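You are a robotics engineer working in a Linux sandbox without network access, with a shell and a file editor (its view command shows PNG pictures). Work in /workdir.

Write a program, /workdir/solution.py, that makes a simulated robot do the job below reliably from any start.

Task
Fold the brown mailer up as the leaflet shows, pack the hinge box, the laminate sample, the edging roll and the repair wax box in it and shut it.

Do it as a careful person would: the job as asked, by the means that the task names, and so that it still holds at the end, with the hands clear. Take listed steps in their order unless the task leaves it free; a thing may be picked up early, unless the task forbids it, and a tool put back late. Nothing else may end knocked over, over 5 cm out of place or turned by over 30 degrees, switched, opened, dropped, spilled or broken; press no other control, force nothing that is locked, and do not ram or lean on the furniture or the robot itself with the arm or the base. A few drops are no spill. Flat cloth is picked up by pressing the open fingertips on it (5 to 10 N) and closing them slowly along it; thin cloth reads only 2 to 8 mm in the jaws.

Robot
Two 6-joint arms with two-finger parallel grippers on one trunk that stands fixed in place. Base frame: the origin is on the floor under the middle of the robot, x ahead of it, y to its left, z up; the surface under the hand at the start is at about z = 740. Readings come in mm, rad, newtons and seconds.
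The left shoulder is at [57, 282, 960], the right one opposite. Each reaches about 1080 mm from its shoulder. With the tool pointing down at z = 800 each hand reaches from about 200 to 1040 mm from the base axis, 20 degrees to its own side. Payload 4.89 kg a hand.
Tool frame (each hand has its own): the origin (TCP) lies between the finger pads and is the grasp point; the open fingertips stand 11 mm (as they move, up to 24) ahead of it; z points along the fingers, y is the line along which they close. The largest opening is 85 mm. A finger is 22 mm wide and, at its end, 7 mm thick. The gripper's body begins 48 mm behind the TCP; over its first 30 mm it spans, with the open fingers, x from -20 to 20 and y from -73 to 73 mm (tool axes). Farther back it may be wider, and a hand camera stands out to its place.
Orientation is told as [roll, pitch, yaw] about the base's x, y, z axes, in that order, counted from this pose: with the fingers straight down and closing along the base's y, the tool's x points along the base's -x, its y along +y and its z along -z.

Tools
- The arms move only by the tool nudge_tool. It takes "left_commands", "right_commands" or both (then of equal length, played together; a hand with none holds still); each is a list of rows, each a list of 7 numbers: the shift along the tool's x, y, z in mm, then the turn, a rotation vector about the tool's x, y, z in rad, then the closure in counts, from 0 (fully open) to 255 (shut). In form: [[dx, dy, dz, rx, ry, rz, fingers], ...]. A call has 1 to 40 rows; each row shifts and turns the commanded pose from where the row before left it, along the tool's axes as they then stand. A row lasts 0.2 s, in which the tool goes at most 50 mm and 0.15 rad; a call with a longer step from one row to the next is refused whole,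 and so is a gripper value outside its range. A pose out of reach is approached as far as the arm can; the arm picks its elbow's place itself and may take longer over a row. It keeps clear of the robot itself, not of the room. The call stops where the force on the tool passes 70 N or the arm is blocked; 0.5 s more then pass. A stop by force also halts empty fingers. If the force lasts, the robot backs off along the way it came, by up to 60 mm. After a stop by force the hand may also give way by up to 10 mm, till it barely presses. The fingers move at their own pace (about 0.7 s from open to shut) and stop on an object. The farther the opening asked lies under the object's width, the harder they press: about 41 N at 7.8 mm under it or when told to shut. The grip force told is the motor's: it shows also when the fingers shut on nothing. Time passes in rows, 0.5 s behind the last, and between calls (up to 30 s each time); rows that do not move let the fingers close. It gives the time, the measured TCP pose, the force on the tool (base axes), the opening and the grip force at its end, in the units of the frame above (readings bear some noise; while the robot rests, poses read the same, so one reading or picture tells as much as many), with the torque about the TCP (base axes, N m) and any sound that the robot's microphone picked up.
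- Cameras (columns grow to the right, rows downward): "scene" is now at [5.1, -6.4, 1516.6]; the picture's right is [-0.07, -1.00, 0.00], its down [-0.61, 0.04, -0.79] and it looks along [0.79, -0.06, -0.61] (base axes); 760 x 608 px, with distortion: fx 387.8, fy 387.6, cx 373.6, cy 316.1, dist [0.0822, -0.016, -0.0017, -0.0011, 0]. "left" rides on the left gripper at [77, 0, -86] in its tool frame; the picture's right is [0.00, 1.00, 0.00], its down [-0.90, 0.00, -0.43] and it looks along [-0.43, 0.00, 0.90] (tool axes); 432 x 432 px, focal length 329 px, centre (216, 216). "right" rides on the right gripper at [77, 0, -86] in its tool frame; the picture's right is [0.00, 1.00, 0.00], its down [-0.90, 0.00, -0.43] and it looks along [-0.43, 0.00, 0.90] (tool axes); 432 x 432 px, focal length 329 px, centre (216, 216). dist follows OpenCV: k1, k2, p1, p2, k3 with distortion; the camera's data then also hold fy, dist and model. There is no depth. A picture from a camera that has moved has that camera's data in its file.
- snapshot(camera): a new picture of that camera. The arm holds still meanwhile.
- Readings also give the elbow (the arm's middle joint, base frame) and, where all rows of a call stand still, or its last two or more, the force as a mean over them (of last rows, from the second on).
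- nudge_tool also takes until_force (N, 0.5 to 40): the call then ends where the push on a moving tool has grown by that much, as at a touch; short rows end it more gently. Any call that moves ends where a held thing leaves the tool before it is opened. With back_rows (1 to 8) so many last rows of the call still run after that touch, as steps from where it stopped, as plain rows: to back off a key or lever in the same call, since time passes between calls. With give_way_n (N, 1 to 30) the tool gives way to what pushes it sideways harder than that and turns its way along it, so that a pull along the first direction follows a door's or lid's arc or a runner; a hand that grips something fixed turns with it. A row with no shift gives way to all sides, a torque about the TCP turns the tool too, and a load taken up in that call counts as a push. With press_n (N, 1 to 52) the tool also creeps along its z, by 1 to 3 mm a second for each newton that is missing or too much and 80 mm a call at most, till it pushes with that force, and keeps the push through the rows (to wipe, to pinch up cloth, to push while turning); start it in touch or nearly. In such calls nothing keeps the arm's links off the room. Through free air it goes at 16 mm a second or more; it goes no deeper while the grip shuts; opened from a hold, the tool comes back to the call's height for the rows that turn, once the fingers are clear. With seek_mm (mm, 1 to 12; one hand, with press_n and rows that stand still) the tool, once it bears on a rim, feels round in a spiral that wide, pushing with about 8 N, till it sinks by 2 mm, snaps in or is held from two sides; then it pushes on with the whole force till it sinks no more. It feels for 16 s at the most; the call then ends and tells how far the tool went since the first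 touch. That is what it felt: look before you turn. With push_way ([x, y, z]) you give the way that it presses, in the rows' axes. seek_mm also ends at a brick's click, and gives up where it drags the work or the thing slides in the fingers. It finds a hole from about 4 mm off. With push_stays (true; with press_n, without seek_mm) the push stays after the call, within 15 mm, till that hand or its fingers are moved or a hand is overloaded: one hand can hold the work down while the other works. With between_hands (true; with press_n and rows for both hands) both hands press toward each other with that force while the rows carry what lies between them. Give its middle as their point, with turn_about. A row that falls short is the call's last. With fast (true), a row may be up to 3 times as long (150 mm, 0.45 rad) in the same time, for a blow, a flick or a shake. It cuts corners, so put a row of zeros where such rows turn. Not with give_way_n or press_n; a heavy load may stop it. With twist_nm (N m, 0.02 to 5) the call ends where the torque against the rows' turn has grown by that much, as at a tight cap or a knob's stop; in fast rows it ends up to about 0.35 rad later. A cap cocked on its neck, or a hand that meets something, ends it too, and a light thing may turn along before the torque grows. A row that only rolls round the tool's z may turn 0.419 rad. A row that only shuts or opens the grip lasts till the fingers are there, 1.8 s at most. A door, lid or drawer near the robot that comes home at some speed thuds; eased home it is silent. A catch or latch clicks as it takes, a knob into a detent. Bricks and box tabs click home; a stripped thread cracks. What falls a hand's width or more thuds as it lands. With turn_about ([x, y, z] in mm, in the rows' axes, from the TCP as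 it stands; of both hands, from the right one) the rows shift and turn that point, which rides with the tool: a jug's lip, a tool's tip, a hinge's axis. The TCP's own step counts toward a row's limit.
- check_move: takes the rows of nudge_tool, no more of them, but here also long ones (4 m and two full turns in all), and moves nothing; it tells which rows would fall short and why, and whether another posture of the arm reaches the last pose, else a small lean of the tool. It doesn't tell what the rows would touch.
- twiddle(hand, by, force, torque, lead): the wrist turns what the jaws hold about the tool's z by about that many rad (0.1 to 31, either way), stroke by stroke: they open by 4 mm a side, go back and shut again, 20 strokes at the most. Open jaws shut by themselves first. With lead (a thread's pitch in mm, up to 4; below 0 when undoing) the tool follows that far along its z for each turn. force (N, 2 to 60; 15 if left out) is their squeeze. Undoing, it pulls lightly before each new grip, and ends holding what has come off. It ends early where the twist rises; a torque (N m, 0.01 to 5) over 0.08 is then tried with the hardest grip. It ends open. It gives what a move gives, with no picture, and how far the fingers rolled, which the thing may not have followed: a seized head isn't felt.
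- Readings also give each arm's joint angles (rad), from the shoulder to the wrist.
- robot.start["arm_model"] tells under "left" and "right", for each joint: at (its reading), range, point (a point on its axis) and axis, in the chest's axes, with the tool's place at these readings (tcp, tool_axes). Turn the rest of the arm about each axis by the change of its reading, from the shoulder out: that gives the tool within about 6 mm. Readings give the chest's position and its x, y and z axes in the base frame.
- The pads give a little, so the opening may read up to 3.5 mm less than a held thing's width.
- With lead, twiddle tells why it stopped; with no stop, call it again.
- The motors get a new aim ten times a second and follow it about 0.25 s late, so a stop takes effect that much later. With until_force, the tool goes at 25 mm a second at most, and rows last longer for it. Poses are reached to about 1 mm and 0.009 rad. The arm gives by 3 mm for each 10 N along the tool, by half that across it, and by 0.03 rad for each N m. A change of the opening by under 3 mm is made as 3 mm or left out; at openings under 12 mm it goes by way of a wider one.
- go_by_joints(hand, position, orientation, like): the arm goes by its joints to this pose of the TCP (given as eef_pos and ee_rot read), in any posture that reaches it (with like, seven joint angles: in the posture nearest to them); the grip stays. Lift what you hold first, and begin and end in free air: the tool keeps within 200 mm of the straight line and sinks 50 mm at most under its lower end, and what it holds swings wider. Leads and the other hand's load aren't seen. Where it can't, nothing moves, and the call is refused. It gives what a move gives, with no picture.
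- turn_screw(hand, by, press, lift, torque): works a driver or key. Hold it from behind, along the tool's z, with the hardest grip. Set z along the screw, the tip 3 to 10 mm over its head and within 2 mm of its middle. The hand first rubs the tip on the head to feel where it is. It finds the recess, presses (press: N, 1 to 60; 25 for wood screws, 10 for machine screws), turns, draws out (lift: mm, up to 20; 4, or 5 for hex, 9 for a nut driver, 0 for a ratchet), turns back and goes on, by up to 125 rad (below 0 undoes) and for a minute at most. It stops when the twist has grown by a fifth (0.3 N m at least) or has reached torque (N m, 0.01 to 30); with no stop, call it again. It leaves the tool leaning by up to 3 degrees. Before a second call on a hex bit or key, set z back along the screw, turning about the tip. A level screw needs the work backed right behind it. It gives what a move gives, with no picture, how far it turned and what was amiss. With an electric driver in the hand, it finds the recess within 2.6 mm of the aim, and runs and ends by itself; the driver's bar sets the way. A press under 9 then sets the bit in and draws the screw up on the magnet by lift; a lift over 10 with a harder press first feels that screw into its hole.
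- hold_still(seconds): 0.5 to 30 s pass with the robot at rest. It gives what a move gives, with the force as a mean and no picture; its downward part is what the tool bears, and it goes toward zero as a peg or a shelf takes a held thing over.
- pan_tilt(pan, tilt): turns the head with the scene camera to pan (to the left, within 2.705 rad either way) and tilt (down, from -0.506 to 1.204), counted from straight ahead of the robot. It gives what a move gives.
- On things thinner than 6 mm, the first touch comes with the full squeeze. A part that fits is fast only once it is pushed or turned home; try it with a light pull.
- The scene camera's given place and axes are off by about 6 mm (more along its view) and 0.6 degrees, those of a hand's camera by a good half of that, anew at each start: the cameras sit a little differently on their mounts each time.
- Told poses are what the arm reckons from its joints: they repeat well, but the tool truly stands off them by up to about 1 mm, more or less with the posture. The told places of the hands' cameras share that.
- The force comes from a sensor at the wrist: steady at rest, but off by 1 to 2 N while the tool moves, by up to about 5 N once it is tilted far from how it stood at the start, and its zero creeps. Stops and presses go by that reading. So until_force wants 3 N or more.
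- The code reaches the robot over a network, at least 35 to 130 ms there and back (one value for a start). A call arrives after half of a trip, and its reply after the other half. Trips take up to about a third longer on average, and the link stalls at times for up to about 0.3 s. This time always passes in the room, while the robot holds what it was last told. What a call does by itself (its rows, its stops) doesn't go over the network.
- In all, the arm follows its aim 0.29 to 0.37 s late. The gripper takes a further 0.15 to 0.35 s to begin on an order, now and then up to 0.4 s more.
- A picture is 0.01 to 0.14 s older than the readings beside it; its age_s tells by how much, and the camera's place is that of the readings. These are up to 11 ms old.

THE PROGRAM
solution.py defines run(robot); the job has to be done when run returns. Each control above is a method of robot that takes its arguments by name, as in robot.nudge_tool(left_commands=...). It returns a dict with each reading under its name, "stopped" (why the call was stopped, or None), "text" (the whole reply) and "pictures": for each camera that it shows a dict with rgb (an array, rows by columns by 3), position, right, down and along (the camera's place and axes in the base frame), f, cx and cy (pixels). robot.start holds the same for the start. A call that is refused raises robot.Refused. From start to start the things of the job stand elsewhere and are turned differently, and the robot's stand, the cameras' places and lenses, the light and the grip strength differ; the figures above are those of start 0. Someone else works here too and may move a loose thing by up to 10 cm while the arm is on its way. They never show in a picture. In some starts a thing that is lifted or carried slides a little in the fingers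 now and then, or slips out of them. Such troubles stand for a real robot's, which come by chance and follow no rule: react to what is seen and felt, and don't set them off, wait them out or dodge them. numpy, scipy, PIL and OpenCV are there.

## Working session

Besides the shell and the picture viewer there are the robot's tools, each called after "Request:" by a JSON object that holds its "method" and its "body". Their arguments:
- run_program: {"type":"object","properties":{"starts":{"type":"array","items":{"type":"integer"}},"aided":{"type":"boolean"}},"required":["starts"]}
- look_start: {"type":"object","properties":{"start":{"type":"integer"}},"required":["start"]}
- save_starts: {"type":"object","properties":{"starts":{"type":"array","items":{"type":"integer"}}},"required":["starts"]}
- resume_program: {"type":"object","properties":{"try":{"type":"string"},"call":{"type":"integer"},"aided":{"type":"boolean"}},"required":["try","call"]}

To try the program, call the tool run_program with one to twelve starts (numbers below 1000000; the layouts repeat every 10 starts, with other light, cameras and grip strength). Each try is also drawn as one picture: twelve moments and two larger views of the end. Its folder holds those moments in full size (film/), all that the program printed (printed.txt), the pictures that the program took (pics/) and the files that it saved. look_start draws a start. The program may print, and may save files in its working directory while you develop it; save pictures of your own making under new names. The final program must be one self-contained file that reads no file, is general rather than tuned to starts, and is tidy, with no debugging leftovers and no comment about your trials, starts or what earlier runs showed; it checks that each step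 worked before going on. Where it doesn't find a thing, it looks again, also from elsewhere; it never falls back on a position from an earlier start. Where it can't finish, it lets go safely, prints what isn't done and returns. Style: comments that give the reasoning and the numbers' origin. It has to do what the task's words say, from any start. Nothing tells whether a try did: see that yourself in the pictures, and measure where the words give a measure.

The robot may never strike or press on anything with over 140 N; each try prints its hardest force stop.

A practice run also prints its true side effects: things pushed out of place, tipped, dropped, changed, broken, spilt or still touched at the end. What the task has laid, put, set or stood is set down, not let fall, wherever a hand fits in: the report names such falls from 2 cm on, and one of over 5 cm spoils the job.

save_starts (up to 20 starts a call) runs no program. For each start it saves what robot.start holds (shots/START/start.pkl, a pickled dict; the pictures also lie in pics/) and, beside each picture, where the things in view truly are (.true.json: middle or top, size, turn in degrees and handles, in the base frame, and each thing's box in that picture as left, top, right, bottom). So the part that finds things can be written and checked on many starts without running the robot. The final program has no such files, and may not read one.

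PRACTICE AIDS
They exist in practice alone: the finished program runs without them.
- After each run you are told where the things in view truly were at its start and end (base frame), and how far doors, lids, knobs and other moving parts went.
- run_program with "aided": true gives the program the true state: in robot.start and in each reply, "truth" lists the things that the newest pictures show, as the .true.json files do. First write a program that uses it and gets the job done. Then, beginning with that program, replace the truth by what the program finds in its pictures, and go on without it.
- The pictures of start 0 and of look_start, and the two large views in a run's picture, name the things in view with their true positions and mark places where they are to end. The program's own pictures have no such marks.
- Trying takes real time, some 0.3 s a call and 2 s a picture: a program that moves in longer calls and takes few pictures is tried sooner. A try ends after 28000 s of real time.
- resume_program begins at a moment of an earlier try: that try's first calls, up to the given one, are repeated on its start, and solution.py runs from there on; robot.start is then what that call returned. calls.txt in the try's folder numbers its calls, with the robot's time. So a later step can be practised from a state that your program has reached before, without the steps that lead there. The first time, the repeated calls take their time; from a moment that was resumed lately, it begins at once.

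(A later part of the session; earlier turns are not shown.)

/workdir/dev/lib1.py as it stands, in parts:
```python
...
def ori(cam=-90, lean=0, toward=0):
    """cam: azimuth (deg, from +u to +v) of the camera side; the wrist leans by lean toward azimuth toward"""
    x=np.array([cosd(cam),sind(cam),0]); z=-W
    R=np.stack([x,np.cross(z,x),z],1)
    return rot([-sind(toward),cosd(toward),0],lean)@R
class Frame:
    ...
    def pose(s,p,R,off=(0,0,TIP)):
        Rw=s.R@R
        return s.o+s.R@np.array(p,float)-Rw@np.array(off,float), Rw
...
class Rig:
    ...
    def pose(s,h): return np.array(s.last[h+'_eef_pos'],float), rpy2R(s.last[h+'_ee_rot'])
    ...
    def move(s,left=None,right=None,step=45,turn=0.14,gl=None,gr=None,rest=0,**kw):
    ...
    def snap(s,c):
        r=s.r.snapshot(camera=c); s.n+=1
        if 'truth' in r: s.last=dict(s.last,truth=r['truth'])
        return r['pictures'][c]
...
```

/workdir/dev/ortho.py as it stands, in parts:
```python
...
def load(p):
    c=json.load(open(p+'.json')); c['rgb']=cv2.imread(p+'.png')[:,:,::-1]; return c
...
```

```bash
cd /workdir && mkdir -p keep && cp -r dev keep/dev_aided1 && cat > dev/run.py <<'E'
def run(robot):
    g=Rig(robot); out=[]
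    def P(s,x,y,z,lean,tw,cam=180): return np.array([x,s*y,z]),ori(cam,lean,tw)
    for a in ((600,290,1150,10,180),(620,150,1150,10,180),(640,300,1100,20,None)):
        L=P(1,*a[:4],a[4] or -120); R=P(-1,*a[:4],a[4] or 120)
        g.move(left=L,right=R,rest=1)
        for c in ('left','right'):
            p=g.snap(c); out.append((c,{k:v for k,v in p.items()},g.last['truth'],g.pose(c)))
    p=g.snap('scene'); out.append(('scene',p,g.last['truth'],None))
    pickle.dump(out,open('views.pkl','wb'))
E
./mk; python3 - <<'E'
import json,glob
for n in range(20):
    T=json.load(open(f'/workdir/shots/{n}/pics/000_scene.true.json')); T=T if isinstance(T,list) else T['things']
    d={t['name']:t for t in T}
    print(n,d['brown mailer']['foot_top_z'],[ (k[:4],d[k]['centre'][:2],d[k]['yaw'],d[k]['size']) for k in ('leaflet',) if k in d],[d[k]['size'] for k in ('hinge box','laminate sample','edging roll','repair wax box') if k in d], json.load(open(f'/workdir/shots/{n}/pics/000_left.json'))['f'])
E
```

```text
0 [740.0, 743.0] [] [[80.0, 45.0, 18.0], [70.0, 45.0, 18.0], [54.0, 54.0, 19.0], [70.0, 35.0, 17.0]] 328.8
1 [740.0, 743.0] [] [[80.0, 45.0, 18.0], [70.0, 45.0, 18.0], [54.0, 54.0, 19.0], [70.0, 35.0, 17.0]] 328.8
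2 [740.0, 743.0] [] [[80.0, 45.0, 18.0], [70.0, 45.0, 18.0], [54.0, 54.0, 19.0], [70.0, 35.0, 17.0]] 328.8
3 [740.0, 743.0] [] [[80.0, 45.0, 18.0], [70.0, 45.0, 18.0], [54.0, 54.0, 19.0], [70.0, 35.0, 17.0]] 328.8
4 [740.0, 743.0] [] [[80.0, 45.0, 18.0], [70.0, 45.0, 18.0], [54.0, 54.0, 19.0], [70.0, 35.0, 17.0]] 328.8
5 [740.0, 743.0] [] [[80.0, 45.0, 18.0], [70.0, 45.0, 18.0], [54.0, 54.0, 19.0], [70.0, 35.0, 17.0]] 328.8
6 [740.0, 743.0] [] [[80.0, 45.0, 18.0], [70.0, 45.0, 18.0], [54.0, 54.0, 19.0], [70.0, 35.0, 17.0]] 328.8
7 [740.0, 743.0] [] [[80.0, 45.0, 18.0], [70.0, 45.0, 18.0], [54.0, 54.0, 19.0], [70.0, 35.0, 17.0]] 328.8
8 [740.0, 743.0] [] [[80.0, 45.0, 18.0], [70.0, 45.0, 18.0], [54.0, 54.0, 19.0], [70.0, 35.0, 17.0]] 328.8
9 [740.0, 743.0] [] [[80.0, 45.0, 18.0], [70.0, 45.0, 18.0], [54.0, 54.0, 19.0], [70.0, 35.0, 17.0]] 328.8
10 [740.0, 743.0] [] [[80.0, 45.0, 18.0], [70.0, 45.0, 18.0], [54.0, 54.0, 19.0], [70.0, 35.0, 17.0]] 328.8
11 [740.0, 743.0] [] [[80.0, 45.0, 18.0], [70.0, 45.0, 18.0], [54.0, 54.0, 19.0], [70.0, 35.0, 17.0]] 328.8
12 [740.0, 743.0] [] [[80.0, 45.0, 18.0], [70.0, 45.0, 18.0], [54.0, 54.0, 19.0], [70.0, 35.0, 17.0]] 328.8
13 [740.0, 743.0] [] [[80.0, 45.0, 18.0], [70.0, 45.0, 18.0], [54.0, 54.0, 19.0], [70.0, 35.0, 17.0]] 328.8
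14 [740.0, 743.0] [] [[80.0, 45.0, 18.0], [70.0, 45.0, 18.0], [54.0, 54.0, 19.0], [70.0, 35.0, 17.0]] 328.8
15 [740.0, 743.0] [] [[80.0, 45.0, 18.0], [70.0, 45.0, 18.0], [54.0, 54.0, 19.0], [70.0, 35.0, 17.0]] 328.8
16 [740.0, 743.0] [] [[80.0, 45.0, 18.0], [70.0, 45.0, 18.0], [54.0, 54.0, 19.0], [70.0, 35.0, 17.0]] 328.8
17 [740.0, 743.0] [] [[80.0, 45.0, 18.0], [70.0, 45.0, 18.0], [54.0, 54.0, 19.0], [70.0, 35.0, 17.0]] 328.8
18 [740.0, 743.0] [('leaf', [1040.0, 289.0], -84.0, [420.0, 193.0, 265.0])] [[80.0, 45.0, 18.0], [70.0, 45.0, 18.0], [54.0, 54.0, 19.0], [70.0, 35.0, 17.0]] 328.8
19 [740.0, 743.0] [] [[80.0, 45.0, 18.0], [70.0, 45.0, 18.0], [54.0, 54.0, 19.0], [70.0, 35.0, 17.0]] 328.8
```

Request:
{"method": "run_program", "body": {"starts": [10,11,12,13,14,15,16,17,18,19], "aided": true}}

```text
start 10: the program ran to its end; ended at 6 s after 10 calls; force stops 0; side effects: none; picture: runs/041_start10/film.png
truly, at the start (base frame, mm): brown mailer middle [732.0, -31.0, 741.0], turned -113.0 degrees; hinge box middle [770.0, 417.0, 749.0], turned -20.0 degrees; brown mailer inside top [736.0, -32.0, 743.0], turned -113.0 degrees; laminate sample middle [858.0, -321.0, 749.0], turned 146.0 degrees; edging roll middle [678.0, -456.0, 749.0], turned -45.0 degrees; repair wax box middle [623.0, 159.0, 748.0], turned -150.0 degrees; brown mailer left front ear middle [696.0, 124.0, 741.0], turned to -0.0 degrees (shut 90.0, open 0.0); brown mailer front wall middle [645.0, 7.0, 741.0], turned to 0.0 degrees (shut 90.0, open 0.0); brown mailer left outer wall middle [785.0, 93.0, 741.0], turned to 0.0 degrees (shut 90.0, open 0.0); brown mailer left wall top middle [799.0, 125.0, 741.0], turned to 0.0 degrees (shut 90.0, open 0.0);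 brown mailer left inner wall middle [813.0, 157.0, 741.0], turned to 0.0 degrees (shut 90.0, open 0.0); brown mailer right inner wall middle [651.0, -218.0, 741.0], turned to 0.0 degrees (shut 90.0, open 0.0); brown mailer right wall top middle [665.0, -187.0, 741.0], turned to 0.0 degrees (shut 90.0, open 0.0); brown mailer right outer wall middle [679.0, -155.0, 741.0], turned to 0.0 degrees (shut 90.0, open 0.0); brown mailer right front ear middle [595.0, -112.0, 741.0], turned to -0.0 degrees (shut 90.0, open 0.0); brown mailer right back ear middle [768.0, -186.0, 741.0], turned to 0.0 degrees (shut 90.0, open 0.0)
truly, at the end (base frame, mm): brown mailer middle [732.0, -31.0, 741.0], turned -113.0 degrees; hinge box middle [770.0, 417.0, 749.0], turned -20.0 degrees; brown mailer inside top [736.0, -32.0, 743.0], turned -113.0 degrees; laminate sample middle [858.0, -321.0, 749.0], turned 146.0 degrees; edging roll middle [678.0, -456.0, 749.0], turned -45.0 degrees; repair wax box middle [623.0, 159.0, 748.0], turned -150.0 degrees; brown mailer right inner wall middle [651.0, -218.0, 741.0], turned to 0.0 degrees (shut 90.0, open 0.0); brown mailer right wall top middle [665.0, -187.0, 741.0], turned to 0.0 degrees (shut 90.0, open 0.0); brown mailer right outer wall middle [679.0, -155.0, 741.0], turned to 0.0 degrees (shut 90.0, open 0.0); brown mailer right back ear middle [768.0, -186.0, 741.0], turned to 0.0 degrees (shut 90.0, open 0.0); brown mailer left front ear middle [696.0, 124.0, 741.0], turned to -0.0 degrees (shut 90.0, open 0.0); brown mailer right front ear middle [595.0, -112.0, 741.0], turned to -0.0 degrees (shut 90.0, open 0.0); brown mailer left inner wall middle [813.0, 157.0, 741.0], turned to 0.0 degrees (shut 90.0, open 0.0); brown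 mailer left wall top middle [799.0, 125.0, 741.0], turned to 0.0 degrees (shut 90.0, open 0.0); brown mailer right lid wing middle [862.0, -212.0, 741.0], turned to 0.0 degrees (shut 90.0, open 0.0); brown mailer left outer wall middle [785.0, 93.0, 741.0], turned to 0.0 degrees (shut 90.0, open 0.0)
truly, parts that move: brown mailer left front ear turns from 90 (shut) to 0 (open) degrees: -0 at the start, -0 to -0 on the way, -0 at the end; brown mailer front wall turns from 90 (shut) to 0 (open) degrees: 0 at the start, 0 to 0 on the way, 0 at the end; brown mailer left outer wall turns from 90 (shut) to 0 (open) degrees: 0 at the start, 0 to 0 on the way, 0 at the end; brown mailer left wall top turns from 90 (shut) to 0 (open) degrees: 0 at the start, 0 to 0 on the way, 0 at the end; brown mailer left inner wall turns from 90 (shut) to 0 (open) degrees: 0 at the start, 0 to 0 on the way, 0 at the end; brown mailer right inner wall turns from 90 (shut) to 0 (open) degrees: 0 at the start, 0 to 0 on the way, 0 at the end; brown mailer right wall top turns from 90 (shut) to 0 (open) degrees: 0 at the start, 0 to 0 on the way, 0 at the end; brown mailer right outer wall turns from 90 (shut) to 0 (open) degrees: 0 at the start, 0 to 0 on the way, 0 at the end

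start 11: the program ran to its end; ended at 6 s after 10 calls; force stops 0; side effects: none; picture: runs/041_start11/film.png
truly, at the start (base frame, mm): brown mailer middle [753.0, -91.0, 741.0], turned -112.0 degrees; hinge box middle [892.0, 211.0, 749.0], turned 38.0 degrees; brown mailer inside top [757.0, -93.0, 743.0], turned -112.0 degrees; laminate sample middle [969.0, -405.0, 749.0], turned -93.0 degrees; edging roll middle [825.0, -462.0, 749.0], turned -170.0 degrees; repair wax box middle [750.0, 348.0, 748.0], turned 64.0 degrees; brown mailer right inner wall middle [678.0, -281.0, 741.0], turned to 0.0 degrees (shut 90.0, open 0.0); brown mailer right wall top middle [690.0, -249.0, 741.0], turned to 0.0 degrees (shut 90.0, open 0.0); brown mailer right front ear middle [618.0, -176.0, 741.0], turned to -0.0 degrees (shut 90.0, open 0.0); brown mailer right outer wall middle [703.0, -217.0, 741.0], turned to 0.0 degrees (shut 90.0, open 0.0); brown mailer right back ear middle [793.0, -246.0, 741.0], turned to 0.0 degrees (shut 90.0, open 0.0); brown mailer front wall middle [665.0, -56.0, 741.0], turned to 0.0 degrees (shut 90.0, open 0.0); brown mailer right lid wing middle [888.0, -270.0, 741.0], turned to 0.0 degrees (shut 90.0, open 0.0); brown mailer left front ear middle [714.0, 63.0, 741.0], turned to -0.0 degrees (shut 90.0, open 0.0); brown mailer back wall middle [842.0, -127.0, 741.0], turned to -0.0 degrees (shut 90.0, open 0.0); brown mailer left inner wall middle [829.0, 98.0, 741.0], turned to 0.0 degrees (shut 90.0, open 0.0)
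truly, at the end (base frame, mm): brown mailer middle [753.0, -91.0, 741.0], turned -112.0 degrees; hinge box middle [892.0, 211.0, 749.0], turned 38.0 degrees; brown mailer inside top [757.0, -93.0, 743.0], turned -112.0 degrees; laminate sample middle [969.0, -405.0, 749.0], turned -93.0 degrees; edging roll middle [825.0, -462.0, 749.0], turned -170.0 degrees; repair wax box middle [750.0, 348.0, 748.0], turned 64.0 degrees; brown mailer right inner wall middle [678.0, -281.0, 741.0], turned to 0.0 degrees (shut 90.0, open 0.0); brown mailer right wall top middle [690.0, -249.0, 741.0], turned to 0.0 degrees (shut 90.0, open 0.0); brown mailer right outer wall middle [703.0, -217.0, 741.0], turned to 0.0 degrees (shut 90.0, open 0.0); brown mailer right front ear middle [618.0, -176.0, 741.0], turned to -0.0 degrees (shut 90.0, open 0.0); brown mailer right back ear middle [793.0, -246.0, 741.0], turned to 0.0 degrees (shut 90.0, open 0.0); brown mailer front wall middle [665.0, -56.0, 741.0], turned to 0.0 degrees (shut 90.0, open 0.0); brown mailer left front ear middle [714.0, 63.0, 741.0], turned to -0.0 degrees (shut 90.0, open 0.0); brown mailer right lid wing middle [888.0, -270.0, 741.0], turned to 0.0 degrees (shut 90.0, open 0.0); brown mailer back wall middle [842.0, -127.0, 741.0], turned to -0.0 degrees (shut 90.0, open 0.0)
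truly, parts that move: brown mailer right inner wall turns from 90 (shut) to 0 (open) degrees: 0 at the start, 0 to 0 on the way, 0 at the end; brown mailer right wall top turns from 90 (shut) to 0 (open) degrees: 0 at the start, 0 to 0 on the way, 0 at the end; brown mailer right front ear turns from 90 (shut) to 0 (open) degrees: -0 at the start, -0 to -0 on the way, -0 at the end; brown mailer right outer wall turns from 90 (shut) to 0 (open) degrees: 0 at the start, 0 to 0 on the way, 0 at the end; brown mailer right back ear turns from 90 (shut) to 0 (open) degrees: 0 at the start, 0 to 0 on the way, 0 at the end; brown mailer front wall turns from 90 (shut) to 0 (open) degrees: 0 at the start, 0 to 0 on the way, 0 at the end; brown mailer right lid wing turns from 90 (shut) to 0 (open) degrees: 0 at the start, 0 to 0 on the way, 0 at the end; brown mailer left front ear turns from 90 (shut) to 0 (open) degrees: -0 at the start, -0 to -0 on the way, -0 at the end

start 12: the program ran to its end; ended at 6 s after 10 calls; force stops 0; side effects: none; picture: runs/041_start12/film.png
truly, at the start (base frame, mm): brown mailer middle [762.0, -21.0, 741.0], turned -123.0 degrees; hinge box middle [907.0, 308.0, 749.0], turned -68.0 degrees; brown mailer inside top [766.0, -23.0, 743.0], turned -123.0 degrees; laminate sample middle [806.0, -443.0, 749.0], turned -57.0 degrees; edging roll middle [721.0, -332.0, 749.0], turned -97.0 degrees; repair wax box middle [638.0, 191.0, 748.0], turned 31.0 degrees; brown mailer left front ear middle [754.0, 139.0, 741.0], turned to -0.0 degrees (shut 90.0, open 0.0); brown mailer left inner wall middle [875.0, 150.0, 741.0], turned to 0.0 degrees (shut 90.0, open 0.0); brown mailer left wall top middle [856.0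, 121.0, 741.0], turned to 0.0 degrees (shut 90.0, open 0.0); brown mailer left outer wall middle [837.0, 92.0, 741.0], turned to 0.0 degrees (shut 90.0, open 0.0); brown mailer right inner wall middle [650.0, -191.0, 741.0], turned to 0.0 degrees (shut 90.0, open 0.0); brown mailer front wall middle [683.0, 32.0, 741.0], turned to 0.0 degrees (shut 90.0, open 0.0); brown mailer right wall top middle [669.0, -162.0, 741.0], turned to 0.0 degrees (shut 90.0, open 0.0); brown mailer right front ear middle [613.0, -76.0, 741.0], turned to -0.0 degrees (shut 90.0, open 0.0); brown mailer right outer wall middle [688.0, -133.0, 741.0], turned to 0.0 degrees (shut 90.0, open 0.0); brown mailer left back ear middle [912.0, 35.0, 741.0], turned to 0.0 degrees (shut 90.0, open 0.0)
truly, at the end (base frame, mm): brown mailer middle [762.0, -21.0, 741.0], turned -123.0 degrees; hinge box middle [907.0, 308.0, 749.0], turned -68.0 degrees; brown mailer inside top [766.0, -23.0, 743.0], turned -123.0 degrees; laminate sample middle [806.0, -443.0, 749.0], turned -57.0 degrees; edging roll middle [721.0, -332.0, 749.0], turned -97.0 degrees; repair wax box middle [638.0, 191.0, 748.0], turned 31.0 degrees; brown mailer right inner wall middle [650.0, -191.0, 741.0], turned to 0.0 degrees (shut 90.0, open 0.0); brown mailer right wall top middle [669.0, -162.0, 741.0], turned to 0.0 degrees (shut 90.0, open 0.0); brown mailer right outer wall middle [688.0, -133.0, 741.0], turned to 0.0 degrees (shut 90.0, open 0.0); brown mailer right back ear middle [770.0, -180.0, 741.0], turned to 0.0 degrees (shut 90.0, open 0.0); brown mailer left front ear middle [754.0, 139.0, 741.0], turned to -0.0 degrees (shut 90.0, open 0.0); brown mailer right front ear middle [613.0, -76.0, 741.0],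 turned to -0.0 degrees (shut 90.0, open 0.0); brown mailer right lid wing middle [858.0, -222.0, 741.0], turned to 0.0 degrees (shut 90.0, open 0.0); brown mailer front wall middle [683.0, 32.0, 741.0], turned to 0.0 degrees (shut 90.0, open 0.0)
truly, parts that move: brown mailer left front ear turns from 90 (shut) to 0 (open) degrees: -0 at the start, -0 to -0 on the way, -0 at the end; brown mailer left inner wall turns from 90 (shut) to 0 (open) degrees: 0 at the start, 0 to 0 on the way, 0 at the end; brown mailer left wall top turns from 90 (shut) to 0 (open) degrees: 0 at the start, 0 to 0 on the way, 0 at the end; brown mailer left outer wall turns from 90 (shut) to 0 (open) degrees: 0 at the start, 0 to 0 on the way, 0 at the end; brown mailer right inner wall turns from 90 (shut) to 0 (open) degrees: 0 at the start, 0 to 0 on the way, 0 at the end; brown mailer front wall turns from 90 (shut) to 0 (open) degrees: 0 at the start, 0 to 0 on the way, 0 at the end; brown mailer right wall top turns from 90 (shut) to 0 (open) degrees: 0 at the start, 0 to 0 on the way, 0 at the end; brown mailer right front ear turns from 90 (shut) to 0 (open) degrees: -0 at the start, -0 to -0 on the way, -0 at the end

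start 13: the program ran to its end; ended at 6 s after 10 calls; force stops 0; side effects: none; picture: runs/041_start13/film.png
truly, at the start (base frame, mm): brown mailer middle [749.0, -76.0, 741.0], turned -103.0 degrees; hinge box middle [742.0, 239.0, 749.0], turned -61.0 degrees; brown mailer inside top [753.0, -77.0, 743.0], turned -103.0 degrees; laminate sample middle [735.0, -385.0, 749.0], turned -33.0 degrees; edging roll middle [958.0, -440.0, 749.0], turned 101.0 degrees; repair wax box middle [966.0, 193.0, 748.0], turned 21.0 degrees; brown mailer left front ear middle [687.0, 71.0, 741.0], turned to -0.0 degrees (shut 90.0, open 0.0); brown mailer right inner wall middle [702.0, -275.0, 741.0], turned to 0.0 degrees (shut 90.0, open 0.0); brown mailer right wall top middle [710.0, -242.0, 741.0], turned to 0.0 degrees (shut 90.0, open 0.0); brown mailer front wall middle [656.0, -54.0, 741.0], turned to 0.0 degrees (shut 90.0, open 0.0); brown mailer right front ear middle [627.0, -180.0, 741.0], turned to -0.0 degrees (shut 90.0, open 0.0); brown mailer right outer wall middle [718.0, -208.0, 741.0], turned to 0.0 degrees (shut 90.0, open 0.0); brown mailer left wall top middle [788.0, 89.0, 741.0], turned to 0.0 degrees (shut 90.0, open 0.0); brown mailer left outer wall middle [780.0, 55.0, 741.0], turned to 0.0 degrees (shut 90.0, open 0.0); brown mailer left inner wall middle [796.0, 122.0, 741.0], turned to 0.0 degrees (shut 90.0, open 0.0); brown mailer right back ear middle [811.0, -223.0, 741.0], turned to 0.0 degrees (shut 90.0, open 0.0)
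truly, at the end (base frame, mm): brown mailer middle [749.0, -76.0, 741.0], turned -103.0 degrees; hinge box middle [742.0, 239.0, 749.0], turned -61.0 degrees; brown mailer inside top [753.0, -77.0, 743.0], turned -103.0 degrees; laminate sample middle [735.0, -385.0, 749.0], turned -33.0 degrees; edging roll middle [958.0, -440.0, 749.0], turned 101.0 degrees; repair wax box middle [966.0, 193.0, 748.0], turned 21.0 degrees; brown mailer right inner wall middle [702.0, -275.0, 741.0], turned to 0.0 degrees (shut 90.0, open 0.0); brown mailer right wall top middle [710.0, -242.0, 741.0], turned to 0.0 degrees (shut 90.0, open 0.0); brown mailer right outer wall middle [718.0, -208.0, 741.0], turned to 0.0 degrees (shut 90.0, open 0.0); brown mailer right front ear middle [627.0, -180.0, 741.0], turned to -0.0 degrees (shut 90.0, open 0.0); brown mailer right back ear middle [811.0, -223.0, 741.0], turned to 0.0 degrees (shut 90.0, open 0.0); brown mailer left front ear middle [687.0, 71.0, 741.0], turned to -0.0 degrees (shut 90.0, open 0.0); brown mailer left inner wall middle [796.0, 122.0, 741.0], turned to 0.0 degrees (shut 90.0, open 0.0); brown mailer front wall middle [656.0, -54.0, 741.0], turned to 0.0 degrees (shut 90.0, open 0.0); brown mailer left wall top middle [788.0, 89.0, 741.0], turned to 0.0 degrees (shut 90.0, open 0.0)
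truly, parts that move: brown mailer left front ear turns from 90 (shut) to 0 (open) degrees: -0 at the start, -0 to -0 on the way, -0 at the end; brown mailer right inner wall turns from 90 (shut) to 0 (open) degrees: 0 at the start, 0 to 0 on the way, 0 at the end; brown mailer right wall top turns from 90 (shut) to 0 (open) degrees: 0 at the start, 0 to 0 on the way, 0 at the end; brown mailer front wall turns from 90 (shut) to 0 (open) degrees: 0 at the start, 0 to 0 on the way, 0 at the end; brown mailer right front ear turns from 90 (shut) to 0 (open) degrees: -0 at the start, -0 to -0 on the way, -0 at the end; brown mailer right outer wall turns from 90 (shut) to 0 (open) degrees: 0 at the start, 0 to 0 on the way, 0 at the end; brown mailer left wall top turns from 90 (shut) to 0 (open) degrees: 0 at the start, 0 to 0 on the way, 0 at the end; brown mailer left outer wall turns from 90 (shut) to 0 (open) degrees: 0 at the start, 0 to 0 on the way, 0 at the end

start 14: the program ran to its end; ended at 6 s after 10 calls; force stops 0; side effects: none; picture: runs/041_start14/film.png
truly, at the start (base frame, mm): brown mailer middle [745.0, 28.0, 741.0], turned -101.0 degrees; hinge box middle [750.0, 361.0, 749.0], turned -165.0 degrees; brown mailer inside top [749.0, 28.0, 743.0], turned -101.0 degrees; laminate sample middle [797.0, -330.0, 749.0], turned -84.0 degrees; edging roll middle [701.0, -380.0, 749.0], turned 41.0 degrees; repair wax box middle [930.0, 274.0, 748.0], turned 171.0 degrees; brown mailer right inner wall middle [706.0, -172.0, 741.0], turned to 0.0 degrees (shut 90.0, open 0.0); brown mailer right wall top middle [713.0, -138.0, 741.0], turned to 0.0 degrees (shut 90.0, open 0.0); brown mailer right outer wall middle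 [719.0, -104.0, 741.0], turned to 0.0 degrees (shut 90.0, open 0.0); brown mailer right back ear middle [813.0, -116.0, 741.0], turned to 0.0 degrees (shut 90.0, open 0.0); brown mailer right front ear middle [628.0, -80.0, 741.0], turned to -0.0 degrees (shut 90.0, open 0.0); brown mailer left front ear middle [678.0, 173.0, 741.0], turned to -0.0 degrees (shut 90.0, open 0.0); brown mailer right lid wing middle [910.0, -121.0, 741.0], turned to 0.0 degrees (shut 90.0, open 0.0); brown mailer left inner wall middle [784.0, 229.0, 741.0], turned to 0.0 degrees (shut 90.0, open 0.0); brown mailer left wall top middle [778.0, 195.0, 741.0], turned to 0.0 degrees (shut 90.0, open 0.0); brown mailer left outer wall middle [771.0, 161.0, 741.0], turned to 0.0 degrees (shut 90.0, open 0.0)
truly, at the end (base frame, mm): brown mailer middle [745.0, 28.0, 741.0], turned -101.0 degrees; hinge box middle [750.0, 361.0, 749.0], turned -165.0 degrees; brown mailer inside top [749.0, 28.0, 743.0], turned -101.0 degrees; laminate sample middle [797.0, -330.0, 749.0], turned -84.0 degrees; edging roll middle [701.0, -380.0, 749.0], turned 41.0 degrees; repair wax box middle [930.0, 274.0, 748.0], turned 171.0 degrees; brown mailer left front ear middle [678.0, 173.0, 741.0], turned to -0.0 degrees (shut 90.0, open 0.0); brown mailer right inner wall middle [706.0, -172.0, 741.0], turned to 0.0 degrees (shut 90.0, open 0.0); brown mailer left inner wall middle [784.0, 229.0, 741.0], turned to 0.0 degrees (shut 90.0, open 0.0); brown mailer left wall top middle [778.0, 195.0, 741.0], turned to 0.0 degrees (shut 90.0, open 0.0); brown mailer right wall top middle [713.0, -138.0, 741.0], turned to 0.0 degrees (shut 90.0, open 0.0); brown mailer left outer wall middle [771.0, 161.0, 741.0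], turned to 0.0 degrees (shut 90.0, open 0.0); brown mailer right outer wall middle [719.0, -104.0, 741.0], turned to 0.0 degrees (shut 90.0, open 0.0); brown mailer right front ear middle [628.0, -80.0, 741.0], turned to -0.0 degrees (shut 90.0, open 0.0); brown mailer front wall middle [652.0, 47.0, 741.0], turned to 0.0 degrees (shut 90.0, open 0.0); brown mailer right back ear middle [813.0, -116.0, 741.0], turned to 0.0 degrees (shut 90.0, open 0.0)
truly, parts that move: brown mailer right inner wall turns from 90 (shut) to 0 (open) degrees: 0 at the start, 0 to 0 on the way, 0 at the end; brown mailer right wall top turns from 90 (shut) to 0 (open) degrees: 0 at the start, 0 to 0 on the way, 0 at the end; brown mailer right outer wall turns from 90 (shut) to 0 (open) degrees: 0 at the start, 0 to 0 on the way, 0 at the end; brown mailer right back ear turns from 90 (shut) to 0 (open) degrees: 0 at the start, 0 to 0 on the way, 0 at the end; brown mailer right front ear turns from 90 (shut) to 0 (open) degrees: -0 at the start, -0 to -0 on the way, -0 at the end; brown mailer left front ear turns from 90 (shut) to 0 (open) degrees: -0 at the start, -0 to -0 on the way, -0 at the end; brown mailer right lid wing turns from 90 (shut) to 0 (open) degrees: 0 at the start, 0 to 0 on the way, 0 at the end; brown mailer left inner wall turns from 90 (shut) to 0 (open) degrees: 0 at the start, 0 to 0 on the way, 0 at the end

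start 15: the program ran to its end; ended at 6 s after 10 calls; force stops 0; side effects: none; picture: runs/041_start15/film.png
truly, at the start (base frame, mm): brown mailer middle [734.0, -28.0, 741.0], turned -91.0 degrees; hinge box middle [767.0, 327.0, 749.0], turned 34.0 degrees; brown mailer inside top [738.0, -28.0, 743.0], turned -91.0 degrees; laminate sample middle [781.0, -321.0, 749.0], turned -92.0 degrees; edging roll middle [647.0, -285.0, 749.0], turned 45.0 degrees; repair wax box middle [648.0, 302.0, 748.0], turned -20.0 degrees; brown mailer right inner wall middle [731.0, -232.0, 741.0], turned to 0.0 degrees (shut 90.0, open 0.0); brown mailer right wall top middle [732.0, -198.0, 741.0], turned to 0.0 degrees (shut 90.0, open 0.0); brown mailer right outer wall middle [732.0, -163.0, 741.0], turned to 0.0 degrees (shut 90.0, open 0.0); brown mailer right front ear middle [638.0, -156.0, 741.0], turned to -0.0 degrees (shut 90.0, open 0.0); brown mailer right back ear middle [826.0, -158.0, 741.0], turned to 0.0 degrees (shut 90.0, open 0.0); brown mailer left inner wall middle [736.0, 176.0, 741.0], turned to 0.0 degrees (shut 90.0, open 0.0); brown mailer left wall top middle [736.0, 142.0, 741.0], turned to 0.0 degrees (shut 90.0, open 0.0); brown mailer left front ear middle [641.0, 102.0, 741.0], turned to -0.0 degrees (shut 90.0, open 0.0); brown mailer left outer wall middle [735.0, 107.0, 741.0], turned to 0.0 degrees (shut 90.0, open 0.0); brown mailer right lid wing middle [923.0, -146.0, 741.0], turned to 0.0 degrees (shut 90.0, open 0.0)
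truly, at the end (base frame, mm): brown mailer middle [734.0, -28.0, 741.0], turned -91.0 degrees; hinge box middle [767.0, 327.0, 749.0], turned 34.0 degrees; brown mailer inside top [738.0, -28.0, 743.0], turned -91.0 degrees; laminate sample middle [781.0, -321.0, 749.0], turned -92.0 degrees; edging roll middle [647.0, -285.0, 749.0], turned 45.0 degrees; repair wax box middle [648.0, 302.0, 748.0], turned -20.0 degrees; brown mailer right inner wall middle [731.0, -232.0, 741.0], turned to 0.0 degrees (shut 90.0, open 0.0); brown mailer right wall top middle [732.0, -198.0, 741.0], turned to 0.0 degrees (shut 90.0, open 0.0); brown mailer right front ear middle [638.0, -156.0, 741.0], turned to -0.0 degrees (shut 90.0, open 0.0); brown mailer left inner wall middle [736.0, 176.0, 741.0], turned to 0.0 degrees (shut 90.0, open 0.0); brown mailer right outer wall middle [732.0, -163.0, 741.0], turned to 0.0 degrees (shut 90.0, open 0.0); brown mailer left wall top middle [736.0, 142.0, 741.0], turned to 0.0 degrees (shut 90.0, open 0.0); brown mailer left front ear middle [641.0, 102.0, 741.0], turned to -0.0 degrees (shut 90.0, open 0.0); brown mailer left outer wall middle [735.0, 107.0, 741.0], turned to 0.0 degrees (shut 90.0, open 0.0); brown mailer right back ear middle [826.0, -158.0, 741.0], turned to 0.0 degrees (shut 90.0, open 0.0)
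truly, parts that move: brown mailer right inner wall turns from 90 (shut) to 0 (open) degrees: 0 at the start, 0 to 0 on the way, 0 at the end; brown mailer right wall top turns from 90 (shut) to 0 (open) degrees: 0 at the start, 0 to 0 on the way, 0 at the end; brown mailer right outer wall turns from 90 (shut) to 0 (open) degrees: 0 at the start, 0 to 0 on the way, 0 at the end; brown mailer right front ear turns from 90 (shut) to 0 (open) degrees: -0 at the start, -0 to -0 on the way, -0 at the end; brown mailer right back ear turns from 90 (shut) to 0 (open) degrees: 0 at the start, 0 to 0 on the way, 0 at the end; brown mailer left inner wall turns from 90 (shut) to 0 (open) degrees: 0 at the start, 0 to 0 on the way, 0 at the end; brown mailer left wall top turns from 90 (shut) to 0 (open) degrees: 0 at the start, 0 to 0 on the way, 0 at the end; brown mailer left front ear turns from 90 (shut) to 0 (open) degrees: -0 at the start, -0 to -0 on the way, -0 at the end

start 16: the program ran to its end; ended at 6 s after 10 calls; force stops 0; side effects: none; picture: runs/041_start16/film.png
truly, at the start (base frame, mm): brown mailer middle [717.0, 27.0, 741.0], turned -103.0 degrees; hinge box middle [700.0, 378.0, 749.0], turned 67.0 degrees; brown mailer inside top [721.0, 26.0, 743.0], turned -103.0 degrees; laminate sample middle [778.0, -335.0, 749.0], turned 136.0 degrees; edging roll middle [846.0, -241.0, 749.0], turned 57.0 degrees; repair wax box middle [884.0, 230.0, 748.0], turned 13.0 degrees; brown mailer left front ear middle [655.0, 173.0, 741.0], turned to -0.0 degrees (shut 90.0, open 0.0); brown mailer right inner wall middle [670.0, -172.0, 741.0], turned to 0.0 degrees (shut 90.0, open 0.0); brown mailer right wall top middle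 [678.0, -139.0, 741.0], turned to 0.0 degrees (shut 90.0, open 0.0); brown mailer right front ear middle [596.0, -77.0, 741.0], turned to -0.0 degrees (shut 90.0, open 0.0); brown mailer front wall middle [624.0, 49.0, 741.0], turned to 0.0 degrees (shut 90.0, open 0.0); brown mailer right outer wall middle [686.0, -105.0, 741.0], turned to 0.0 degrees (shut 90.0, open 0.0); brown mailer left outer wall middle [748.0, 158.0, 741.0], turned to 0.0 degrees (shut 90.0, open 0.0); brown mailer left wall top middle [756.0, 192.0, 741.0], turned to 0.0 degrees (shut 90.0, open 0.0); brown mailer left inner wall middle [764.0, 225.0, 741.0], turned to 0.0 degrees (shut 90.0, open 0.0); brown mailer right back ear middle [779.0, -120.0, 741.0], turned to 0.0 degrees (shut 90.0, open 0.0)
truly, at the end (base frame, mm): brown mailer middle [717.0, 27.0, 741.0], turned -103.0 degrees; hinge box middle [700.0, 378.0, 749.0], turned 67.0 degrees; brown mailer inside top [721.0, 26.0, 743.0], turned -103.0 degrees; laminate sample middle [778.0, -335.0, 749.0], turned 136.0 degrees; edging roll middle [846.0, -241.0, 749.0], turned 57.0 degrees; repair wax box middle [884.0, 230.0, 748.0], turned 13.0 degrees; brown mailer left front ear middle [655.0, 173.0, 741.0], turned to -0.0 degrees (shut 90.0, open 0.0); brown mailer right inner wall middle [670.0, -172.0, 741.0], turned to 0.0 degrees (shut 90.0, open 0.0); brown mailer left inner wall middle [764.0, 225.0, 741.0], turned to 0.0 degrees (shut 90.0, open 0.0); brown mailer left wall top middle [756.0, 192.0, 741.0], turned to 0.0 degrees (shut 90.0, open 0.0); brown mailer right wall top middle [678.0, -139.0, 741.0], turned to 0.0 degrees (shut 90.0, open 0.0); brown mailer left outer wall middle [748.0, 158.0, 741.0],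 turned to 0.0 degrees (shut 90.0, open 0.0); brown mailer right outer wall middle [686.0, -105.0, 741.0], turned to 0.0 degrees (shut 90.0, open 0.0); brown mailer right back ear middle [779.0, -120.0, 741.0], turned to 0.0 degrees (shut 90.0, open 0.0); brown mailer right front ear middle [596.0, -77.0, 741.0], turned to -0.0 degrees (shut 90.0, open 0.0); brown mailer front wall middle [624.0, 49.0, 741.0], turned to 0.0 degrees (shut 90.0, open 0.0)
truly, parts that move: brown mailer left front ear turns from 90 (shut) to 0 (open) degrees: -0 at the start, -0 to -0 on the way, -0 at the end; brown mailer right inner wall turns from 90 (shut) to 0 (open) degrees: 0 at the start, 0 to 0 on the way, 0 at the end; brown mailer right wall top turns from 90 (shut) to 0 (open) degrees: 0 at the start, 0 to 0 on the way, 0 at the end; brown mailer right front ear turns from 90 (shut) to 0 (open) degrees: -0 at the start, -0 to -0 on the way, -0 at the end; brown mailer front wall turns from 90 (shut) to 0 (open) degrees: 0 at the start, 0 to 0 on the way, 0 at the end; brown mailer right outer wall turns from 90 (shut) to 0 (open) degrees: 0 at the start, 0 to 0 on the way, 0 at the end; brown mailer left outer wall turns from 90 (shut) to 0 (open) degrees: 0 at the start, 0 to 0 on the way, 0 at the end; brown mailer left wall top turns from 90 (shut) to 0 (open) degrees: 0 at the start, 0 to 0 on the way, 0 at the end

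start 17: the program ran to its end; ended at 5 s after 10 calls; force stops 0; side effects: none; picture: runs/041_start17/film.png
truly, at the start (base frame, mm): brown mailer middle [734.0, 18.0, 741.0], turned -83.0 degrees; hinge box middle [859.0, 376.0, 749.0], turned -54.0 degrees; brown mailer inside top [738.0, 19.0, 743.0], turned -83.0 degrees; laminate sample middle [687.0, -276.0, 749.0], turned 160.0 degrees; edging roll middle [808.0, -338.0, 749.0], turned 38.0 degrees; repair wax box middle [718.0, 317.0, 748.0], turned -7.0 degrees; brown mailer right front ear middle [656.0, -121.0, 741.0], turned to -0.0 degrees (shut 90.0, open 0.0); brown mailer right inner wall middle [758.0, -185.0, 741.0], turned to 0.0 degrees (shut 90.0, open 0.0); brown mailer left inner wall middle [710.0, 221.0, 741.0], turned to 0.0 degrees (shut 90.0, open 0.0); brown mailer right wall top middle [754.0, -151.0, 741.0], turned to 0.0 degrees (shut 90.0, open 0.0); brown mailer left front ear middle [625.0, 135.0, 741.0], turned to -0.0 degrees (shut 90.0, open 0.0); brown mailer right outer wall middle [750.0, -116.0, 741.0], turned to 0.0 degrees (shut 90.0, open 0.0); brown mailer left wall top middle [714.0, 187.0, 741.0], turned to 0.0 degrees (shut 90.0, open 0.0); brown mailer front wall middle [639.0, 7.0, 741.0], turned to 0.0 degrees (shut 90.0, open 0.0); brown mailer left outer wall middle [718.0, 152.0, 741.0], turned to 0.0 degrees (shut 90.0, open 0.0); brown mailer right back ear middle [843.0, -98.0, 741.0], turned to 0.0 degrees (shut 90.0, open 0.0)
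truly, at the end (base frame, mm): brown mailer middle [734.0, 18.0, 741.0], turned -83.0 degrees; hinge box middle [859.0, 376.0, 749.0], turned -54.0 degrees; brown mailer inside top [738.0, 19.0, 743.0], turned -83.0 degrees; laminate sample middle [687.0, -276.0, 749.0], turned 160.0 degrees; edging roll middle [808.0, -338.0, 749.0], turned 38.0 degrees; repair wax box middle [718.0, 317.0, 748.0], turned -7.0 degrees; brown mailer left inner wall middle [710.0, 221.0, 741.0], turned to 0.0 degrees (shut 90.0, open 0.0); brown mailer left wall top middle [714.0, 187.0, 741.0], turned to 0.0 degrees (shut 90.0, open 0.0); brown mailer right inner wall middle [758.0, -185.0, 741.0], turned to 0.0 degrees (shut 90.0, open 0.0); brown mailer left front ear middle [625.0, 135.0, 741.0], turned to -0.0 degrees (shut 90.0, open 0.0); brown mailer left outer wall middle [718.0, 152.0, 741.0], turned to 0.0 degrees (shut 90.0, open 0.0); brown mailer right front ear middle [656.0, -121.0, 741.0], turned to -0.0 degrees (shut 90.0, open 0.0); brown mailer right wall top middle [754.0, -151.0, 741.0], turned to 0.0 degrees (shut 90.0, open 0.0); brown mailer right outer wall middle [750.0, -116.0, 741.0], turned to 0.0 degrees (shut 90.0, open 0.0); brown mailer left back ear middle [812.0, 157.0, 741.0], turned to 0.0 degrees (shut 90.0, open 0.0)
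truly, parts that move: brown mailer right front ear turns from 90 (shut) to 0 (open) degrees: -0 at the start, -0 to -0 on the way, -0 at the end; brown mailer right inner wall turns from 90 (shut) to 0 (open) degrees: 0 at the start, 0 to 0 on the way, 0 at the end; brown mailer left inner wall turns from 90 (shut) to 0 (open) degrees: 0 at the start, 0 to 0 on the way, 0 at the end; brown mailer right wall top turns from 90 (shut) to 0 (open) degrees: 0 at the start, 0 to 0 on the way, 0 at the end; brown mailer left front ear turns from 90 (shut) to 0 (open) degrees: -0 at the start, -0 to -0 on the way, -0 at the end; brown mailer right outer wall turns from 90 (shut) to 0 (open) degrees: 0 at the start, 0 to 0 on the way, 0 at the end; brown mailer left wall top turns from 90 (shut) to 0 (open) degrees: 0 at the start, 0 to 0 on the way, 0 at the end; brown mailer front wall turns from 90 (shut) to 0 (open) degrees: 0 at the start, 0 to 0 on the way, 0 at the end

start 18: the program ran to its end; ended at 6 s after 10 calls; force stops 0; side effects: none; picture: runs/041_start18/film.png
truly, at the start (base frame, mm): brown mailer middle [877.0, -80.0, 741.0], turned 132.0 degrees; hinge box middle [694.0, 195.0, 749.0], turned 69.0 degrees; brown mailer inside top [874.0, -83.0, 743.0], turned 132.0 degrees; laminate sample middle [847.0, -392.0, 749.0], turned -133.0 degrees; edging roll middle [740.0, -442.0, 749.0], turned 10.0 degrees; repair wax box middle [801.0, 174.0, 748.0], turned 15.0 degrees; brown mailer right inner wall middle [741.0, 73.0, 741.0], turned to 0.0 degrees (shut 90.0, open 0.0); brown mailer right wall top middle [764.0, 47.0, 741.0], turned to 0.0 degrees (shut 90.0, open 0.0); brown mailer tuck flap middle [667.0, -266.0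, 741.0], turned to -0.0 degrees (shut 90.0, open 0.0); brown mailer right outer wall middle [787.0, 21.0, 741.0], turned to 0.0 degrees (shut 90.0, open 0.0); brown mailer right front ear middle [862.0, 78.0, 741.0], turned to -0.0 degrees (shut 90.0, open 0.0); brown mailer left lid wing middle [810.0, -293.0, 741.0], turned to 0.0 degrees (shut 90.0, open 0.0); brown mailer lid middle [735.0, -206.0, 741.0], turned to 0.0 degrees (shut 90.0, open 0.0); brown mailer right back ear middle [721.0, -46.0, 741.0], turned to 0.0 degrees (shut 90.0, open 0.0); brown mailer right lid wing middle [657.0, -120.0, 741.0], turned to 0.0 degrees (shut 90.0, open 0.0); leaflet middle [1040.0, 289.0, 873.0], turned -84.0 degrees
truly, at the end (base frame, mm): brown mailer middle [877.0, -80.0, 741.0], turned 132.0 degrees; hinge box middle [694.0, 195.0, 749.0], turned 69.0 degrees; brown mailer inside top [874.0, -83.0, 743.0], turned 132.0 degrees; laminate sample middle [847.0, -392.0, 749.0], turned -133.0 degrees; edging roll middle [740.0, -442.0, 749.0], turned 10.0 degrees; repair wax box middle [801.0, 174.0, 748.0], turned 15.0 degrees; brown mailer tuck flap middle [667.0, -266.0, 741.0], turned to -0.0 degrees (shut 90.0, open 0.0); brown mailer lid middle [735.0, -206.0, 741.0], turned to 0.0 degrees (shut 90.0, open 0.0); brown mailer left lid wing middle [810.0, -293.0, 741.0], turned to 0.0 degrees (shut 90.0, open 0.0); brown mailer right lid wing middle [657.0, -120.0, 741.0], turned to 0.0 degrees (shut 90.0, open 0.0); brown mailer back wall middle [805.0, -144.0, 741.0], turned to -0.0 degrees (shut 90.0, open 0.0); brown mailer right inner wall middle [741.0, 73.0, 741.0], turned to 0.0 degrees (shut 90.0, open 0.0); brown mailer left back ear middle [891.0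, -239.0, 741.0], turned to 0.0 degrees (shut 90.0, open 0.0); brown mailer right back ear middle [721.0, -46.0, 741.0], turned to 0.0 degrees (shut 90.0, open 0.0)
truly, parts that move: brown mailer right inner wall turns from 90 (shut) to 0 (open) degrees: 0 at the start, 0 to 0 on the way, 0 at the end; brown mailer right wall top turns from 90 (shut) to 0 (open) degrees: 0 at the start, 0 to 0 on the way, 0 at the end; brown mailer tuck flap turns from 90 (shut) to 0 (open) degrees: -0 at the start, -0 to -0 on the way, -0 at the end; brown mailer right outer wall turns from 90 (shut) to 0 (open) degrees: 0 at the start, 0 to 0 on the way, 0 at the end; brown mailer right front ear turns from 90 (shut) to 0 (open) degrees: -0 at the start, -0 to -0 on the way, -0 at the end; brown mailer left lid wing turns from 90 (shut) to 0 (open) degrees: 0 at the start, 0 to 0 on the way, 0 at the end; brown mailer lid turns from 90 (shut) to 0 (open) degrees: 0 at the start, 0 to 0 on the way, 0 at the end; brown mailer right back ear turns from 90 (shut) to 0 (open) degrees: 0 at the start, 0 to 0 on the way, 0 at the end

start 19: the program ran to its end; ended at 6 s after 10 calls; force stops 0; side effects: none; picture: runs/041_start19/film.png
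truly, at the start (base frame, mm): brown mailer middle [774.0, -227.0, 741.0], turned 7.0 degrees; hinge box middle [718.0, 123.0, 749.0], turned -128.0 degrees; brown mailer inside top [773.0, -223.0, 743.0], turned 7.0 degrees; laminate sample middle [825.0, -482.0, 749.0], turned 9.0 degrees; edging roll middle [711.0, -457.0, 749.0], turned -171.0 degrees; repair wax box middle [764.0, 251.0, 748.0], turned 131.0 degrees; brown mailer left inner wall middle [571.0, -253.0, 741.0], turned to -0.0 degrees (shut 90.0, open 0.0); brown mailer left wall top middle [605.0, -249.0, 741.0], turned to -0.0 degrees (shut 90.0, open 0.0); brown mailer left front ear middle [658.0, -337.0, 741.0], turned to -0.0 degrees (shut 90.0, open 0.0); brown mailer left outer wall middle [640.0, -244.0, 741.0], turned to -0.0 degrees (shut 90.0, open 0.0); brown mailer left lid wing middle [634.0, -53.0, 741.0], turned to 0.0 degrees (shut 90.0, open 0.0); brown mailer tuck flap middle [738.0, 50.0, 741.0], turned to -0.0 degrees (shut 90.0, open 0.0); brown mailer left back ear middle [634.0, -150.0, 741.0], turned to 0.0 degrees (shut 90.0, open 0.0); brown mailer lid middle [749.0, -39.0, 741.0], turned to 0.0 degrees (shut 90.0, open 0.0); brown mailer front wall middle [786.0, -322.0, 741.0], turned to 0.0 degrees (shut 90.0, open 0.0); brown mailer back wall middle [761.0, -132.0, 741.0], turned to -0.0 degrees (shut 90.0, open 0.0)
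truly, at the end (base frame, mm): brown mailer middle [774.0, -227.0, 741.0], turned 7.0 degrees; hinge box middle [718.0, 123.0, 749.0], turned -128.0 degrees; brown mailer inside top [773.0, -223.0, 743.0], turned 7.0 degrees; laminate sample middle [825.0, -482.0, 749.0], turned 9.0 degrees; edging roll middle [711.0, -457.0, 749.0], turned -171.0 degrees; repair wax box middle [764.0, 251.0, 748.0], turned 131.0 degrees; brown mailer left front ear middle [658.0, -337.0, 741.0], turned to -0.0 degrees (shut 90.0, open 0.0); brown mailer left outer wall middle [640.0, -244.0, 741.0], turned to -0.0 degrees (shut 90.0, open 0.0); brown mailer left wall top middle [605.0, -249.0, 741.0], turned to -0.0 degrees (shut 90.0, open 0.0); brown mailer left inner wall middle [571.0, -253.0, 741.0], turned to -0.0 degrees (shut 90.0, open 0.0); brown mailer front wall middle [786.0, -322.0, 741.0], turned to 0.0 degrees (shut 90.0, open 0.0); brown mailer left back ear middle [634.0, -150.0, 741.0], turned to 0.0 degrees (shut 90.0, open 0.0); brown mailer back wall middle [761.0, -132.0, 741.0], turned to -0.0 degrees (shut 90.0, open 0.0); brown mailer left lid wing middle [634.0, -53.0, 741.0], turned to 0.0 degrees (shut 90.0, open 0.0); brown mailer tuck flap middle [738.0, 50.0, 741.0], turned to -0.0 degrees (shut 90.0, open 0.0)
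truly, parts that move: brown mailer left inner wall turns from 90 (shut) to 0 (open) degrees: -0 at the start, -0 to -0 on the way, -0 at the end; brown mailer left wall top turns from 90 (shut) to 0 (open) degrees: -0 at the start, -0 to -0 on the way, -0 at the end; brown mailer left front ear turns from 90 (shut) to 0 (open) degrees: -0 at the start, -0 to -0 on the way, -0 at the end; brown mailer left outer wall turns from 90 (shut) to 0 (open) degrees: -0 at the start, -0 to -0 on the way, -0 at the end; brown mailer left lid wing turns from 90 (shut) to 0 (open) degrees: 0 at the start, 0 to 0 on the way, 0 at the end; brown mailer tuck flap turns from 90 (shut) to 0 (open) degrees: -0 at the start, -0 to -0 on the way, -0 at the end; brown mailer left back ear turns from 90 (shut) to 0 (open) degrees: 0 at the start, 0 to 0 on the way, 0 at the end; brown mailer lid turns from 90 (shut) to 0 (open) degrees: 0 at the start, 0 to 0 on the way, 0 at the end
```

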